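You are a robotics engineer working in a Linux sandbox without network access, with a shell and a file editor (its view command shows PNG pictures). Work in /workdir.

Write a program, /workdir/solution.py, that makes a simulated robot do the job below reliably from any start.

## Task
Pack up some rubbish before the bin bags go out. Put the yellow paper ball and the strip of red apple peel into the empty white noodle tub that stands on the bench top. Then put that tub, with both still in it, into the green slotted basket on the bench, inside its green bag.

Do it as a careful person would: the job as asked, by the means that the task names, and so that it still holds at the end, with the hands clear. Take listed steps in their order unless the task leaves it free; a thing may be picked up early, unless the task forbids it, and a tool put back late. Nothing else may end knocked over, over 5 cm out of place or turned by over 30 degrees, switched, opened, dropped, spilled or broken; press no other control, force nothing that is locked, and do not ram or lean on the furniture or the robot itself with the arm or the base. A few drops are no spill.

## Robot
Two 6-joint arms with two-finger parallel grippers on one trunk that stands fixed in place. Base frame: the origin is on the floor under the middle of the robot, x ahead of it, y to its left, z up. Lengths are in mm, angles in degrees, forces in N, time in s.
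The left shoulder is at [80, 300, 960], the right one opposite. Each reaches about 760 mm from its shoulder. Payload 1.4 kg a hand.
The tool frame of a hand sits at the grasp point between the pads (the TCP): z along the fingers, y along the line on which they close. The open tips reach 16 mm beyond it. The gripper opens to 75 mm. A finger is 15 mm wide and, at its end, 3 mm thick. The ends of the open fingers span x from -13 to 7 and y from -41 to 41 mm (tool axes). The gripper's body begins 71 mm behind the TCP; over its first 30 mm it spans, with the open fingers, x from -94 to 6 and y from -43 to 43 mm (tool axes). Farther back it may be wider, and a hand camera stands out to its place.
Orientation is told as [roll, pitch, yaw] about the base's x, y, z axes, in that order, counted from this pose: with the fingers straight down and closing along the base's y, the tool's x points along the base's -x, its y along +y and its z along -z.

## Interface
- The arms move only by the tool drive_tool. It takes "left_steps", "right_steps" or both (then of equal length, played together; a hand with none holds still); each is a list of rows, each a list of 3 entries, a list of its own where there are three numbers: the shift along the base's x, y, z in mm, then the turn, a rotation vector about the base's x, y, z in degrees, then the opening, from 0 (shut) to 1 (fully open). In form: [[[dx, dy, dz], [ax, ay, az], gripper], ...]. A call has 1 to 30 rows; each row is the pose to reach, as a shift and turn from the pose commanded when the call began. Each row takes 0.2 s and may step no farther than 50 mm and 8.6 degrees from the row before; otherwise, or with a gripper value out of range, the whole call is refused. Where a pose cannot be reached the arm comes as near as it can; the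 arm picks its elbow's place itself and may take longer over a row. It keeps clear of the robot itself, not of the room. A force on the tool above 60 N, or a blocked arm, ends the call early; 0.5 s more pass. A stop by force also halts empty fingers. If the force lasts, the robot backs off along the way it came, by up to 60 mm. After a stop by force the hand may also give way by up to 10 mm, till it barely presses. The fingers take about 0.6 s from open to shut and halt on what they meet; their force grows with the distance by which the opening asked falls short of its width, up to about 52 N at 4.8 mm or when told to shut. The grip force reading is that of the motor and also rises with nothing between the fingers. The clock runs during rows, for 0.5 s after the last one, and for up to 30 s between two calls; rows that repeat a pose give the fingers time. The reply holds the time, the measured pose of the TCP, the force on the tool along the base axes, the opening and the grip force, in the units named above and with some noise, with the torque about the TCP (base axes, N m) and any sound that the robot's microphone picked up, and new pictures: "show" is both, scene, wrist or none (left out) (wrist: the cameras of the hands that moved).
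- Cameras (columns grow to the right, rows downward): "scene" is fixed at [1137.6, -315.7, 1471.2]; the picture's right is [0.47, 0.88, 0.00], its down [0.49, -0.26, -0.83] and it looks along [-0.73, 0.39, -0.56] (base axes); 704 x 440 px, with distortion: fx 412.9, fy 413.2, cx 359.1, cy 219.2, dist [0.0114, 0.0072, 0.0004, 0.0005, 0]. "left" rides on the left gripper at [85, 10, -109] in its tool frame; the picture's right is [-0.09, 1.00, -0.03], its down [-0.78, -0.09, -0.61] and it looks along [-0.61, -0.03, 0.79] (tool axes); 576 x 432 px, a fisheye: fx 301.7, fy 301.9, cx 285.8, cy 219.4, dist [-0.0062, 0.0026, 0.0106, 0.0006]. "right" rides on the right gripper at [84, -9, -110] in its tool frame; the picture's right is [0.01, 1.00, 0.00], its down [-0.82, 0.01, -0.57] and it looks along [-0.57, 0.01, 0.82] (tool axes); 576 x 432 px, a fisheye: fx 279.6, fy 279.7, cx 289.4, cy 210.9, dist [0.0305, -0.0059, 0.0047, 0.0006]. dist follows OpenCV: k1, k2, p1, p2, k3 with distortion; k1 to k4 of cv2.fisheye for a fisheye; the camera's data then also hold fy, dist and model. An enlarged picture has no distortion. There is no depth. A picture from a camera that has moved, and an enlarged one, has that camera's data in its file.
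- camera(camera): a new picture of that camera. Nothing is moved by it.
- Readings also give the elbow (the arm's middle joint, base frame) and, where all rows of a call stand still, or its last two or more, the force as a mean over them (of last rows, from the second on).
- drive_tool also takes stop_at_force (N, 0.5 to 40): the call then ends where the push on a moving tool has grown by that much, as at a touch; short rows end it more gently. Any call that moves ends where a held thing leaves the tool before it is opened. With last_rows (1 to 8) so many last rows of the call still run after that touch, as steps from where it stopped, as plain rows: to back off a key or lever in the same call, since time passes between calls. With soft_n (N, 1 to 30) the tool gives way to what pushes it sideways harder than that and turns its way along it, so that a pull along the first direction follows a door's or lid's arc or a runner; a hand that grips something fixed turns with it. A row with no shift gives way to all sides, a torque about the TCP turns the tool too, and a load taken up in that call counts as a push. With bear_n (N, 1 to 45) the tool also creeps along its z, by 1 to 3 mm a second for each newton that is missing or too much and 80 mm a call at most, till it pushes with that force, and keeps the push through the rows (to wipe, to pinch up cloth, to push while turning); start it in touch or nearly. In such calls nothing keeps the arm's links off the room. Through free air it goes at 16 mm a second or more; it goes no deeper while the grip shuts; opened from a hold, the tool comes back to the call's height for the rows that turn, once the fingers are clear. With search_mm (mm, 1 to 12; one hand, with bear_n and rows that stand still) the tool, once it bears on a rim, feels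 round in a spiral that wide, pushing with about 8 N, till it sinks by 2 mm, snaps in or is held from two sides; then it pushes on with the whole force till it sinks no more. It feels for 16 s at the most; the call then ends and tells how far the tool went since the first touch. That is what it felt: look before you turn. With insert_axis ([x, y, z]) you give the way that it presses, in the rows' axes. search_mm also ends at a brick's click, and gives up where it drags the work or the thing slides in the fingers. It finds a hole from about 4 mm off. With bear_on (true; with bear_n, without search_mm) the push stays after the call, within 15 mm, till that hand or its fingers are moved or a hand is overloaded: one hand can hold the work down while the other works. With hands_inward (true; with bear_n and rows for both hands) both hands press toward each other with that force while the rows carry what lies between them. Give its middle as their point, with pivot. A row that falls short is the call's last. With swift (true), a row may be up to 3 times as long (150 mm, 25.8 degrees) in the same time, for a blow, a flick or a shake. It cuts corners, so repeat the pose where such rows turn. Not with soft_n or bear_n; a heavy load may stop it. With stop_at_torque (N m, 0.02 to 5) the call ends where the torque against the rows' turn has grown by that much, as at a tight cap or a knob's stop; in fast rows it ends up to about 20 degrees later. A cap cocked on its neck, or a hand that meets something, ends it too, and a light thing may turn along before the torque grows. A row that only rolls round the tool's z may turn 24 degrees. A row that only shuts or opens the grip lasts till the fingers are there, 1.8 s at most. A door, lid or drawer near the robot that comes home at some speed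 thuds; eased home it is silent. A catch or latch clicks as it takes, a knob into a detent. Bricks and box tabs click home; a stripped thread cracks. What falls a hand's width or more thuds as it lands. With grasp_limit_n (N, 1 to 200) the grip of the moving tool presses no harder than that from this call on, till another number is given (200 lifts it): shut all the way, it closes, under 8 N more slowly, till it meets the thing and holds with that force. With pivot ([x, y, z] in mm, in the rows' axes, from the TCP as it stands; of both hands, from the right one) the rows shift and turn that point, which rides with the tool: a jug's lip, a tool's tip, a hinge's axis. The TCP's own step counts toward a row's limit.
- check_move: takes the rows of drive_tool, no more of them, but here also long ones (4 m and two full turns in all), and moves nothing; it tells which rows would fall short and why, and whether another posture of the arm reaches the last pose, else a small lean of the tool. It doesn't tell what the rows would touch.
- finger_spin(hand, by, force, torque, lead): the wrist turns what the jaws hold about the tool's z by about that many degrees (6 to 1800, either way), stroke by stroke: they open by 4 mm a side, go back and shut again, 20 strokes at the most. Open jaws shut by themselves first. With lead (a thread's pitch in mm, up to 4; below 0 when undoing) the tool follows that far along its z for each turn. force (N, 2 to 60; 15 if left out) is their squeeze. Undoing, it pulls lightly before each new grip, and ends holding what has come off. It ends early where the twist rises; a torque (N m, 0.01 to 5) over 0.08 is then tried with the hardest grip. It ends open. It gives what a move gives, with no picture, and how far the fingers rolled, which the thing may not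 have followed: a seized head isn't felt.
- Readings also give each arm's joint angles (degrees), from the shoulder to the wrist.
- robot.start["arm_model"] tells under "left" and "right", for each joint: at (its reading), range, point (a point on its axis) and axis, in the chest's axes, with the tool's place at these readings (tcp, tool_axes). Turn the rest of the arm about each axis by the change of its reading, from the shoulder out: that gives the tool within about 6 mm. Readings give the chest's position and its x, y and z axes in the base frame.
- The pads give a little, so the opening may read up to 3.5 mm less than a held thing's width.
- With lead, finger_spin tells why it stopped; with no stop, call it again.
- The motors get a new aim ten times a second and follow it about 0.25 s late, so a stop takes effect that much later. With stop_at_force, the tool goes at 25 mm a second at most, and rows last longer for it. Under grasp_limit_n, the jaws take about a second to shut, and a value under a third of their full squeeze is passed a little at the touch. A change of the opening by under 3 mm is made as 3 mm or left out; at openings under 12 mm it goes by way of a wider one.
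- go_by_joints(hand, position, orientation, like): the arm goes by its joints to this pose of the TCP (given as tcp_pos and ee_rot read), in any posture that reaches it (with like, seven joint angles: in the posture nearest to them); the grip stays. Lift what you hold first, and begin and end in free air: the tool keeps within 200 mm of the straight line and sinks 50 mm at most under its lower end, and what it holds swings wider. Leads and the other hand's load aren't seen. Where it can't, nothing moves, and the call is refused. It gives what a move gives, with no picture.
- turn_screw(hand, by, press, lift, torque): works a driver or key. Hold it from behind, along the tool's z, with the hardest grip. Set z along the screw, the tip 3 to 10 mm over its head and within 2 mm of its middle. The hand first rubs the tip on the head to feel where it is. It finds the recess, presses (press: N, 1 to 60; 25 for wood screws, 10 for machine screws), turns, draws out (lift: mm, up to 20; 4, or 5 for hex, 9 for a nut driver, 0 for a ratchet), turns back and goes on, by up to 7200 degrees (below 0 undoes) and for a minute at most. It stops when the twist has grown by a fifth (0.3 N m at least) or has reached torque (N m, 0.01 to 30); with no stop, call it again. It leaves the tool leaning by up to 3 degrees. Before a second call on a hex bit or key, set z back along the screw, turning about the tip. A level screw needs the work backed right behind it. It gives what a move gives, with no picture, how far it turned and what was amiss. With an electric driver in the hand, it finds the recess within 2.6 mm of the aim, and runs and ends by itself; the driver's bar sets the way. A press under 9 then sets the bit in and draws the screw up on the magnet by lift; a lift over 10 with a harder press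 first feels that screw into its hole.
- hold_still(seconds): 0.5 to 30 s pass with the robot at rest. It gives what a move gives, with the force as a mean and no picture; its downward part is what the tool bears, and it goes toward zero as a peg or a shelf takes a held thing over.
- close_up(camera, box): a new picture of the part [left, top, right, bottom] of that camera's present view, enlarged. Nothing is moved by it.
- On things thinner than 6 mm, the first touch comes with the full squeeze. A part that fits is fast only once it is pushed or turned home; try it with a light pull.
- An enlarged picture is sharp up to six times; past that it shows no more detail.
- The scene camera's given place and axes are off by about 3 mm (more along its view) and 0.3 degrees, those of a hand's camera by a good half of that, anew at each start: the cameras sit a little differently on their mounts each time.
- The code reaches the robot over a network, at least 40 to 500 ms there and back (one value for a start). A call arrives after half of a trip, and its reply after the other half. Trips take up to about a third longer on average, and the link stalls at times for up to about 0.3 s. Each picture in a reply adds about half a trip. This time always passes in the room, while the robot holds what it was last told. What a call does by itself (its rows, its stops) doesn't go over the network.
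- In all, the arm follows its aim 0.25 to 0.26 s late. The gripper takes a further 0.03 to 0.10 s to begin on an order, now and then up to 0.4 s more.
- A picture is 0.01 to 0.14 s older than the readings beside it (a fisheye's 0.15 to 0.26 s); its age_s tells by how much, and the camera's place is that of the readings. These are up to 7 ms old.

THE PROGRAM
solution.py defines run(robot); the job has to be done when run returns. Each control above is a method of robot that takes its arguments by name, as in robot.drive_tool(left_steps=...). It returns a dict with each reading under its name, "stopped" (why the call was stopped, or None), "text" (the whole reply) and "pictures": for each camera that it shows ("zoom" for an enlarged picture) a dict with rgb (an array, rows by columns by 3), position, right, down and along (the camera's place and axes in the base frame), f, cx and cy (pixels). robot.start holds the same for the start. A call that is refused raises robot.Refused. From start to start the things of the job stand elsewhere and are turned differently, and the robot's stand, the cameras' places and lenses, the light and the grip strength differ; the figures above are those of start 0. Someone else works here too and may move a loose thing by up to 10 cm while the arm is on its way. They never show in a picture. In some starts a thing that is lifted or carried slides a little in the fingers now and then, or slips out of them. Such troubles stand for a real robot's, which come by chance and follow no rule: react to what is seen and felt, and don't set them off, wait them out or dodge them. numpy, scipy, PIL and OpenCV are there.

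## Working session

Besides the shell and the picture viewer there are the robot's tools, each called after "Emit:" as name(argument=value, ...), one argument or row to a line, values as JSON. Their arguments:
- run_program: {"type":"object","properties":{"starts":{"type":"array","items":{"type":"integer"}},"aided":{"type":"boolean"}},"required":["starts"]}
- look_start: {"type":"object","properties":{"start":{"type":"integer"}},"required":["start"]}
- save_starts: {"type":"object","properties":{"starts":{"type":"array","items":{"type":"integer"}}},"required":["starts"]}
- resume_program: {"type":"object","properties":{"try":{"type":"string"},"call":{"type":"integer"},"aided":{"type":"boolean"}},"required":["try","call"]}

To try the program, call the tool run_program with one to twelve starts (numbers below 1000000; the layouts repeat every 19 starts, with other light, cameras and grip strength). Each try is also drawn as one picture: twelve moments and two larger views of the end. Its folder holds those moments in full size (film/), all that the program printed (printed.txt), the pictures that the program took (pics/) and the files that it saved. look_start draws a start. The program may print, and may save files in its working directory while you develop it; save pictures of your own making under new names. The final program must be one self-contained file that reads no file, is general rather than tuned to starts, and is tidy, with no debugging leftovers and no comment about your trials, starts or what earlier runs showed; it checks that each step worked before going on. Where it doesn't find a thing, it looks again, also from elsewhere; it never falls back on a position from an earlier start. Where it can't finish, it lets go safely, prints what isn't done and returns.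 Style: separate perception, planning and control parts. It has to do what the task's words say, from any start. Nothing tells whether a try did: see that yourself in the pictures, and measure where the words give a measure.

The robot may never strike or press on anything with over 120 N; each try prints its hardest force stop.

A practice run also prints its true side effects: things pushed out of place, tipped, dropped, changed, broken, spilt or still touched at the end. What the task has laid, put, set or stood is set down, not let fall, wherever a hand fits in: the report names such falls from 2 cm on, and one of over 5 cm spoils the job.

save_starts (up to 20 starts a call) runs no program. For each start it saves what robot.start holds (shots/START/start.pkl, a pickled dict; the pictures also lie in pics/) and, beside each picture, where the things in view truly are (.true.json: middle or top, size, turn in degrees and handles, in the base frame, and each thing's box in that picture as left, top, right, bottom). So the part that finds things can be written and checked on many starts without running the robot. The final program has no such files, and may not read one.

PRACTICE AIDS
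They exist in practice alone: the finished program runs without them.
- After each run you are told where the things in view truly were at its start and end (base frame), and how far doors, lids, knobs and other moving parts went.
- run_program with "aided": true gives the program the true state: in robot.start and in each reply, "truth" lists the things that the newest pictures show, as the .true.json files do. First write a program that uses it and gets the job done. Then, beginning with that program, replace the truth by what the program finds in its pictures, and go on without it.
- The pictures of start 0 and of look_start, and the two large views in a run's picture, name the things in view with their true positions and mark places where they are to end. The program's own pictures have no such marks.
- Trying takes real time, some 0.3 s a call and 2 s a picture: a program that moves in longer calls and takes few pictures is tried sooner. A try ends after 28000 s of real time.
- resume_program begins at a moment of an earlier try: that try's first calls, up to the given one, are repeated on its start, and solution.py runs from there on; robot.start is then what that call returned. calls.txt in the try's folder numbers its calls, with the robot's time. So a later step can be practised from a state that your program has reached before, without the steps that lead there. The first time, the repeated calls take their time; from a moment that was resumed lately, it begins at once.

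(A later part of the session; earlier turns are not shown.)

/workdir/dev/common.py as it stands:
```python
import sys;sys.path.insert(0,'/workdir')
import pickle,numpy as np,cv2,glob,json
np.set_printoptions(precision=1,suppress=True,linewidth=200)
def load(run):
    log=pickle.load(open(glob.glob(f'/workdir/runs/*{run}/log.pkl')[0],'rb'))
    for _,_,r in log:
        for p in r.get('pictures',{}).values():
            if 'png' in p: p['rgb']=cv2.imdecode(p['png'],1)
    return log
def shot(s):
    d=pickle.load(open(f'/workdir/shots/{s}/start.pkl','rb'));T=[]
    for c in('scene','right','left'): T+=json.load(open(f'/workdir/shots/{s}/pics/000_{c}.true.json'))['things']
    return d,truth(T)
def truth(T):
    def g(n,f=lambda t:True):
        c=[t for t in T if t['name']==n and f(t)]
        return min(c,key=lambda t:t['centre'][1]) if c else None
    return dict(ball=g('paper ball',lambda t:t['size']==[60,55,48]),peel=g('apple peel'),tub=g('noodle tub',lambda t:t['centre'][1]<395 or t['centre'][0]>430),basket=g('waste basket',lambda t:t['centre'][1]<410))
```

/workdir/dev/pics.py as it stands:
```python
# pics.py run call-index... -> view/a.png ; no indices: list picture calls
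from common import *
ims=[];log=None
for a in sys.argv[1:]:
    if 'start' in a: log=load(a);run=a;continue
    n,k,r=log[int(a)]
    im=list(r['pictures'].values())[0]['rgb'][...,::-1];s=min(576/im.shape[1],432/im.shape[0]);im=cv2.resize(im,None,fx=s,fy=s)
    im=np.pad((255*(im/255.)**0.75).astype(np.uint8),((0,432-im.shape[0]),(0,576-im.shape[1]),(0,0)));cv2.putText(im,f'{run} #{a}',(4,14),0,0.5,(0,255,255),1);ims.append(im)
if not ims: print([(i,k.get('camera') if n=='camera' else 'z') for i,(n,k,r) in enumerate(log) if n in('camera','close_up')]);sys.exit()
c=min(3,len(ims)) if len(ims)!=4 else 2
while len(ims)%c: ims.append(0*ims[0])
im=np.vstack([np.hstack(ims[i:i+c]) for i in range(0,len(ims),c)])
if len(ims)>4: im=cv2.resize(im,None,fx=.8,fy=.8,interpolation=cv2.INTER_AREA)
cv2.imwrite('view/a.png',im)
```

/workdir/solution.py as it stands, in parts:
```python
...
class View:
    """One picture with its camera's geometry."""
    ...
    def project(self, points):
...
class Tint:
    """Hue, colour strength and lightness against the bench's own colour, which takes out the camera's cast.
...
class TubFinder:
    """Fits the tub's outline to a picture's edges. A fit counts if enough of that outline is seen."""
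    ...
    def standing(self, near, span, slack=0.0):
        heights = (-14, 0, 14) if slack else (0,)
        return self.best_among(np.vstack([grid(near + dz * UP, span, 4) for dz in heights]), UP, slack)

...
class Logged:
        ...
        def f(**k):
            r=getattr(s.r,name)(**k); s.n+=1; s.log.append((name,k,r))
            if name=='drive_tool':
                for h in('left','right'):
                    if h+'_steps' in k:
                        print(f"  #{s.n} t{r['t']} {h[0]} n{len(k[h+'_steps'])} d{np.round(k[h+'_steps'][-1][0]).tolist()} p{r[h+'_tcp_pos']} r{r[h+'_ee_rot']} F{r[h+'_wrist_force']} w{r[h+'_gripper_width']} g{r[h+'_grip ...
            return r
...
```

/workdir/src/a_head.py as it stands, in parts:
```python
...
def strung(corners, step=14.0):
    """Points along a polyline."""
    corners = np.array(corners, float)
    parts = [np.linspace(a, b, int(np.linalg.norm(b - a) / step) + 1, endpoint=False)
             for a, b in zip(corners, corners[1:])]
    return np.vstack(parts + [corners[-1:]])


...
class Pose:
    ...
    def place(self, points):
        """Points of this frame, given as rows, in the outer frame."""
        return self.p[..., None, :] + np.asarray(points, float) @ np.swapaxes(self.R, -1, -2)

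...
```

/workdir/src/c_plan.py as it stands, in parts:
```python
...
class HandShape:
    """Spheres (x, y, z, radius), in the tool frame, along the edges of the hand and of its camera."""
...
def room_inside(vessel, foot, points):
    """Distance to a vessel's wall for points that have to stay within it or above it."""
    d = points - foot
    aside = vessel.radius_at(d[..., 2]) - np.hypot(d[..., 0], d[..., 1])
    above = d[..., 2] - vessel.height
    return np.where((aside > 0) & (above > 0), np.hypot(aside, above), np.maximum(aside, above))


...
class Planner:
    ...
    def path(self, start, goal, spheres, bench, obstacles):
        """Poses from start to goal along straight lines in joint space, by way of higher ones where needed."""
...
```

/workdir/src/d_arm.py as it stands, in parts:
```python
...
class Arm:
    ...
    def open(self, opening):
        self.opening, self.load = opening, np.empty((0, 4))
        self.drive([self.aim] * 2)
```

View /workdir/view/a.png

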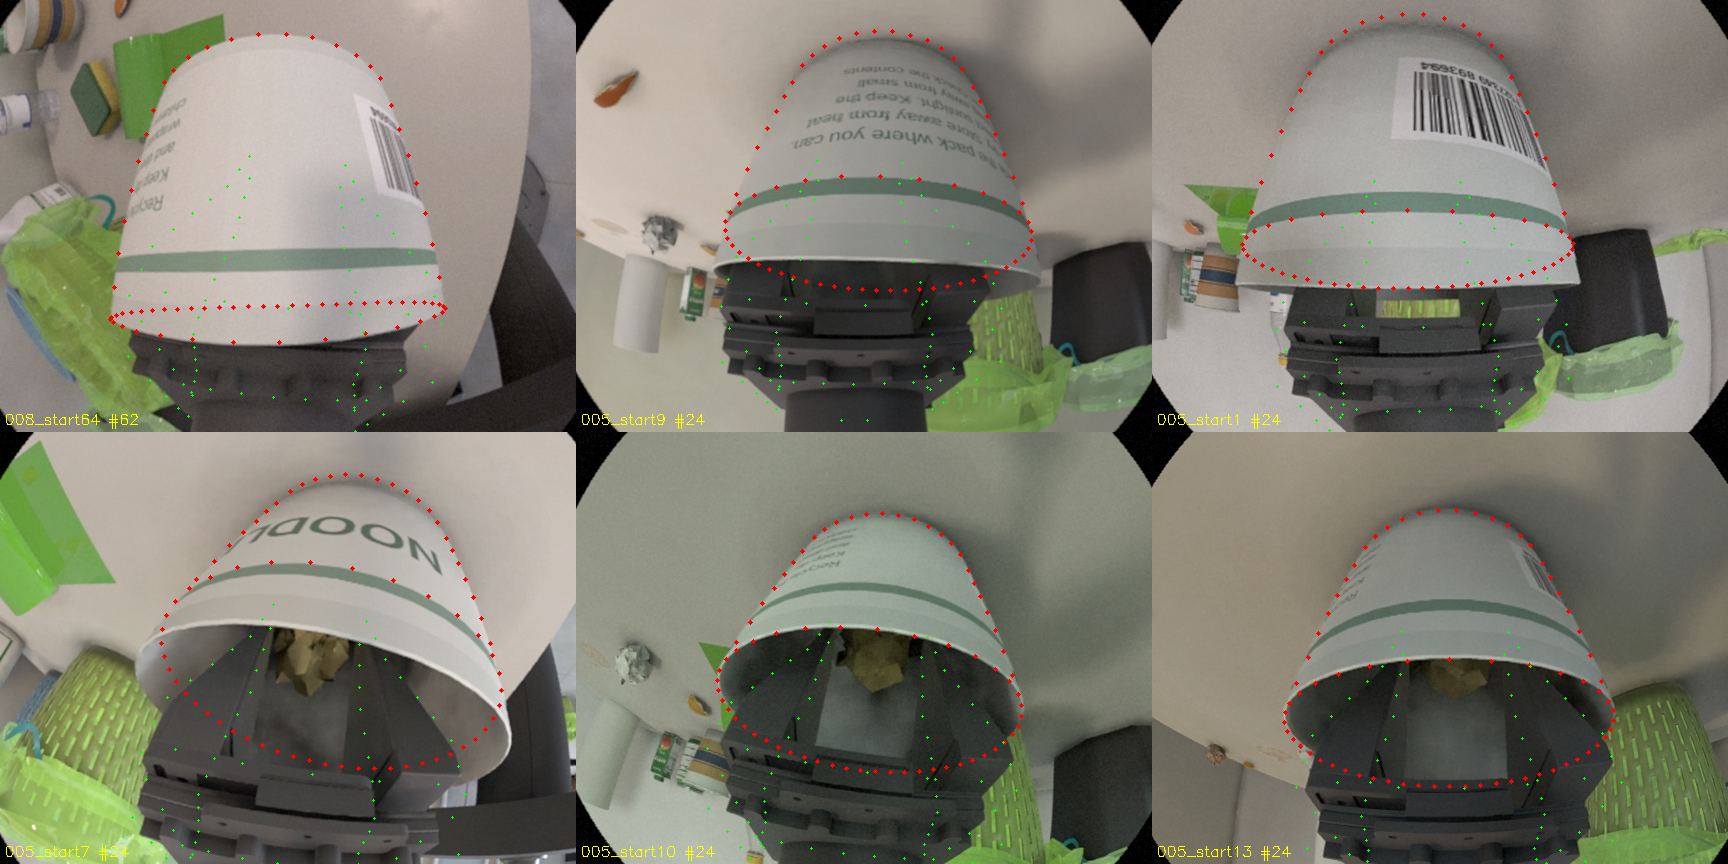

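```bash
cd /workdir && python - <<'E'
s=open('dev/jam.py').read()
s=s.replace("    im=(255","""    for sg in(1,-1):
        for nm,e in(('edge',S.HandShape.FINGER_EDGE),('hull',S.strung([(-7,2,16),(-94,25,-54)],12)),('front',S.strung([(6,2,16),(7,25,-48)],12))):
            e=(e+[0,A.width/2,0])*[1,sg,1];print(nm,S.room_inside(S.TUB,np.zeros(3),P.place(e)).round())
    im=(255""",1)
open('dev/jam.py','w').write(s)
E
python dev/jam.py 008_start64 62 005_start13 24; python - <<'E'
import sys;sys.path.insert(0,'dev')
from common import *
for run,idx in(('008_start64',range(55,60)),('008_start63',range(19,25)),('008_start61',range(19,25)),('005_start13',range(21,29))):
    log=load(run)
    for i in idx:
        r=log[i][2];T=truth(r['truth']);print(run,i,log[i][0],[(t['centre'],t['tilt']) for t in(T['tub'],T['ball']) if t],r.get('right_tcp_pos'),r.get('right_gripper_width'))
E
```

```text
[-23.5  -2.3 -49.4  34.6   9. ] -0.6038601002587588
008_start64 62 tilt 57 share 0.6 tcp [-12.5   3.1  31.8] lean 36 w 42.3 room [2.9 3.8 4.2 4.3] [[7.0, 46.0, -58.0], [7.0, 46.0, -48.0], [7.0, 46.0, -68.0], [7.0, -46.0, -68.0]] cam 32.3 F [4.9, 5.5, 1.0]
edge [ 4.  3.  4.  8. 12. 16. 20. 19. 17. 13. 14. 15. 16. 15. 14. 13. 17. 25. 33. 41. 50. 56. 61.]
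hull [13. 12. 11.  9.  8.  6.  7. 17. 28. 39. 50.]
front [17. 17. 16. 14. 11.  8.  4.]
edge [ 4.  8. 11. 17. 24. 30. 36. 38. 35. 27. 26. 25. 24. 22. 19. 16. 12. 14. 21. 30. 38. 44. 50.]
hull [27. 23. 20. 17. 13. 10.  6.  7. 18. 28. 38.]
front [35. 36. 33. 29. 23. 17. 11.]
[-14.6  -3.2 -37.4  17.5  -0.4] -0.5105196137934223
005_start13 24 tilt 0 share 0.51 tcp [-3.7  1.4 44.9] lean 18 w 45.7 room [ 5.8  9.4  9.5 11.3] [[7.0, 48.0, -48.0], [-46.0, 40.0, -33.0], [7.0, 43.0, -39.0], [7.0, -48.0, -48.0]] cam 57.9 F [-3.6, -3.6, 0.5]
edge [22. 13.  6.  9. 14. 18. 23. 25. 27. 26. 25. 23. 21. 17. 13.  9. 13. 21. 27. 33. 39. 46. 53.]
hull [26. 23. 18. 14.  9.  4.  2. 12. 21. 30. 39.]
front [27. 23. 20. 16. 13.  9.  6.]
edge [24. 16. 11. 15. 20. 24. 28. 31. 32. 31. 30. 28. 26. 22. 18. 14. 15. 22. 28. 34. 40. 47. 53.]
hull [31. 28. 23. 19. 14.  9.  4. 12. 21. 31. 40.]
front [32. 29. 26. 22. 19. 15. 11.]
008_start64 55 drive_tool [([484.0, -16.0, 794.0], 0), ([521.0, -37.0, 888.0], 2)] [505.8, -25.9, 885.7] 42.8
008_start64 56 camera [([484.0, -16.0, 794.0], 0), ([521.0, -37.0, 888.0], 2)] None None
008_start64 57 drive_tool [([499.0, -27.0, 799.0], 6), ([518.0, -37.0, 790.0], 72)] [510.8, -26.4, 790.7] 39.1
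008_start64 58 drive_tool [([498.0, -26.0, 800.0], 7), ([517.0, -35.0, 791.0], 72)] [511.0, -26.4, 790.4] 42.0
008_start64 59 drive_tool [([490.0, -33.0, 887.0], 9), ([509.0, -43.0, 878.0], 72)] [503.2, -34.7, 878.3] 42.2
008_start63 19 drive_tool [([494.0, 68.0, 810.0], 0), ([493.0, 107.0, 902.0], 8)] [492.7, 93.7, 897.1] 40.7
008_start63 20 camera [([494.0, 68.0, 810.0], 0), ([493.0, 107.0, 902.0], 8)] None None
008_start63 21 drive_tool [([500.0, 91.0, 810.0], 1), ([503.0, 109.0, 815.0], 28)] [502.0, 95.6, 808.9] 40.5
008_start63 22 drive_tool [([499.0, 88.0, 812.0], 3), ([501.0, 104.0, 804.0], 35)] [502.6, 96.3, 809.4] 49.5
008_start63 23 drive_tool [([494.0, 82.0, 810.0], 0), ([493.0, 98.0, 886.0], 32)] [497.1, 92.5, 894.6] 50.6
008_start63 24 drive_tool [([494.0, 83.0, 810.0], 0), ([493.0, 98.0, 800.0], 30)] [476.7, 126.8, 933.7] 74.5
008_start61 19 drive_tool [([406.0, 191.0, 809.0], 0), ([441.0, 211.0, 902.0], 10)] [436.4, 191.6, 888.9] 41.8
008_start61 20 camera [([406.0, 191.0, 809.0], 0), ([441.0, 211.0, 902.0], 10)] None None
008_start61 21 drive_tool [([422.0, 194.0, 810.0], 1), ([440.0, 212.0, 833.0], 22)] [436.3, 192.0, 819.4] 40.7
008_start61 22 drive_tool [([418.0, 194.0, 814.0], 6), ([436.0, 205.0, 810.0], 33)] [436.0, 192.2, 818.0] 52.1
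008_start61 23 drive_tool [([422.0, 197.0, 809.0], 0), ([435.0, 200.0, 880.0], 36)] [434.7, 187.4, 887.8] 52.1
008_start61 24 drive_tool [([422.0, 197.0, 809.0], 0), ([438.0, 207.0, 794.0], 0)] [379.0, 227.8, 919.9] 74.9
005_start13 21 camera [([386.0, 90.0, 810.0], 0), ([381.0, 91.0, 895.0], 7)] None None
005_start13 22 close_up [([386.0, 90.0, 810.0], 0), ([381.0, 91.0, 895.0], 7)] None None
005_start13 23 drive_tool [([386.0, 90.0, 810.0], 0), ([384.0, 93.0, 808.0], 6)] [386.1, 90.1, 814.6] 45.7
005_start13 24 camera [([386.0, 90.0, 810.0], 0), ([384.0, 93.0, 808.0], 6)] None None
005_start13 25 close_up [([386.0, 90.0, 810.0], 0), ([384.0, 93.0, 808.0], 6)] None None
005_start13 26 drive_tool [([383.0, 93.0, 810.0], 0), ([379.0, 94.0, 796.0], 0)] [386.2, 90.8, 814.3] 62.6
005_start13 27 drive_tool [([383.0, 93.0, 810.0], 0), ([379.0, 94.0, 796.0], 0)] [388.6, 90.2, 908.5] 62.6
005_start13 28 camera [([383.0, 93.0, 810.0], 0), ([379.0, 94.0, 796.0], 0)] None None
```

```bash
cd /workdir && cat > dev/intub.py <<'E'
from common import *
import solution as S
ims=[]
for a in sys.argv[1:]:
    if 'start' in a: log=load(a);run=a;continue
    n,k,r=log[int(a)];v=S.View(list(r['pictures'].values())[0]);T=truth(r['truth'])['tub']
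    near=np.array(T['centre'][:2]+[T['foot_top_z'][0]]);f=S.TubFinder(v,near).standing(near,36,1)
    t=S.Tint(v,f.foot);c=np.rint(v.project(f.foot+[0,0,40])).astype(int);sl=np.s_[max(0,c[1]-90):c[1]+90,max(0,c[0]-90):c[0]+90]
    h=cv2.applyColorMap(np.clip((t.hue+20)*255/140,0,255).astype(np.uint8),cv2.COLORMAP_JET)*(t.strength>0.15)[...,None].astype(np.uint8)
    s=cv2.applyColorMap(np.clip(t.strength*255/0.6,0,255).astype(np.uint8),cv2.COLORMAP_JET)
    ims.append(np.vstack([cv2.resize(x[sl],(270,270)) for x in((255*(v.rgb[...,::-1]/255.)**0.6).astype(np.uint8),h,s)]))
cv2.imwrite('view/a.png',np.hstack(ims))
E
python dev/pics.py 008_start63;python dev/intub.py 008_start61 25 42 008_start62 27 45 008_start63 25 60
```

```text
[(4, 'scene'), (5, 'z'), (6, 'z'), (8, 'right'), (9, 'scene'), (10, 'z'), (12, 'right'), (14, 'right'), (16, 'right'), (20, 'right'), (25, 'right'), (26, 'scene'), (27, 'z'), (30, 'right'), (32, 'right'), (34, 'right'), (39, 'scene'), (40, 'z'), (41, 'z'), (43, 'right'), (44, 'scene'), (45, 'z'), (47, 'right'), (49, 'right'), (51, 'right'), (55, 'right'), (60, 'right'), (62, 'right'), (64, 'scene'), (65, 'z'), (66, 'z'), (68, 'left'), (70, 'left'), (74, 'left'), (76, 'left'), (77, 'z'), (82, 'left'), (84, 'z')]
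```

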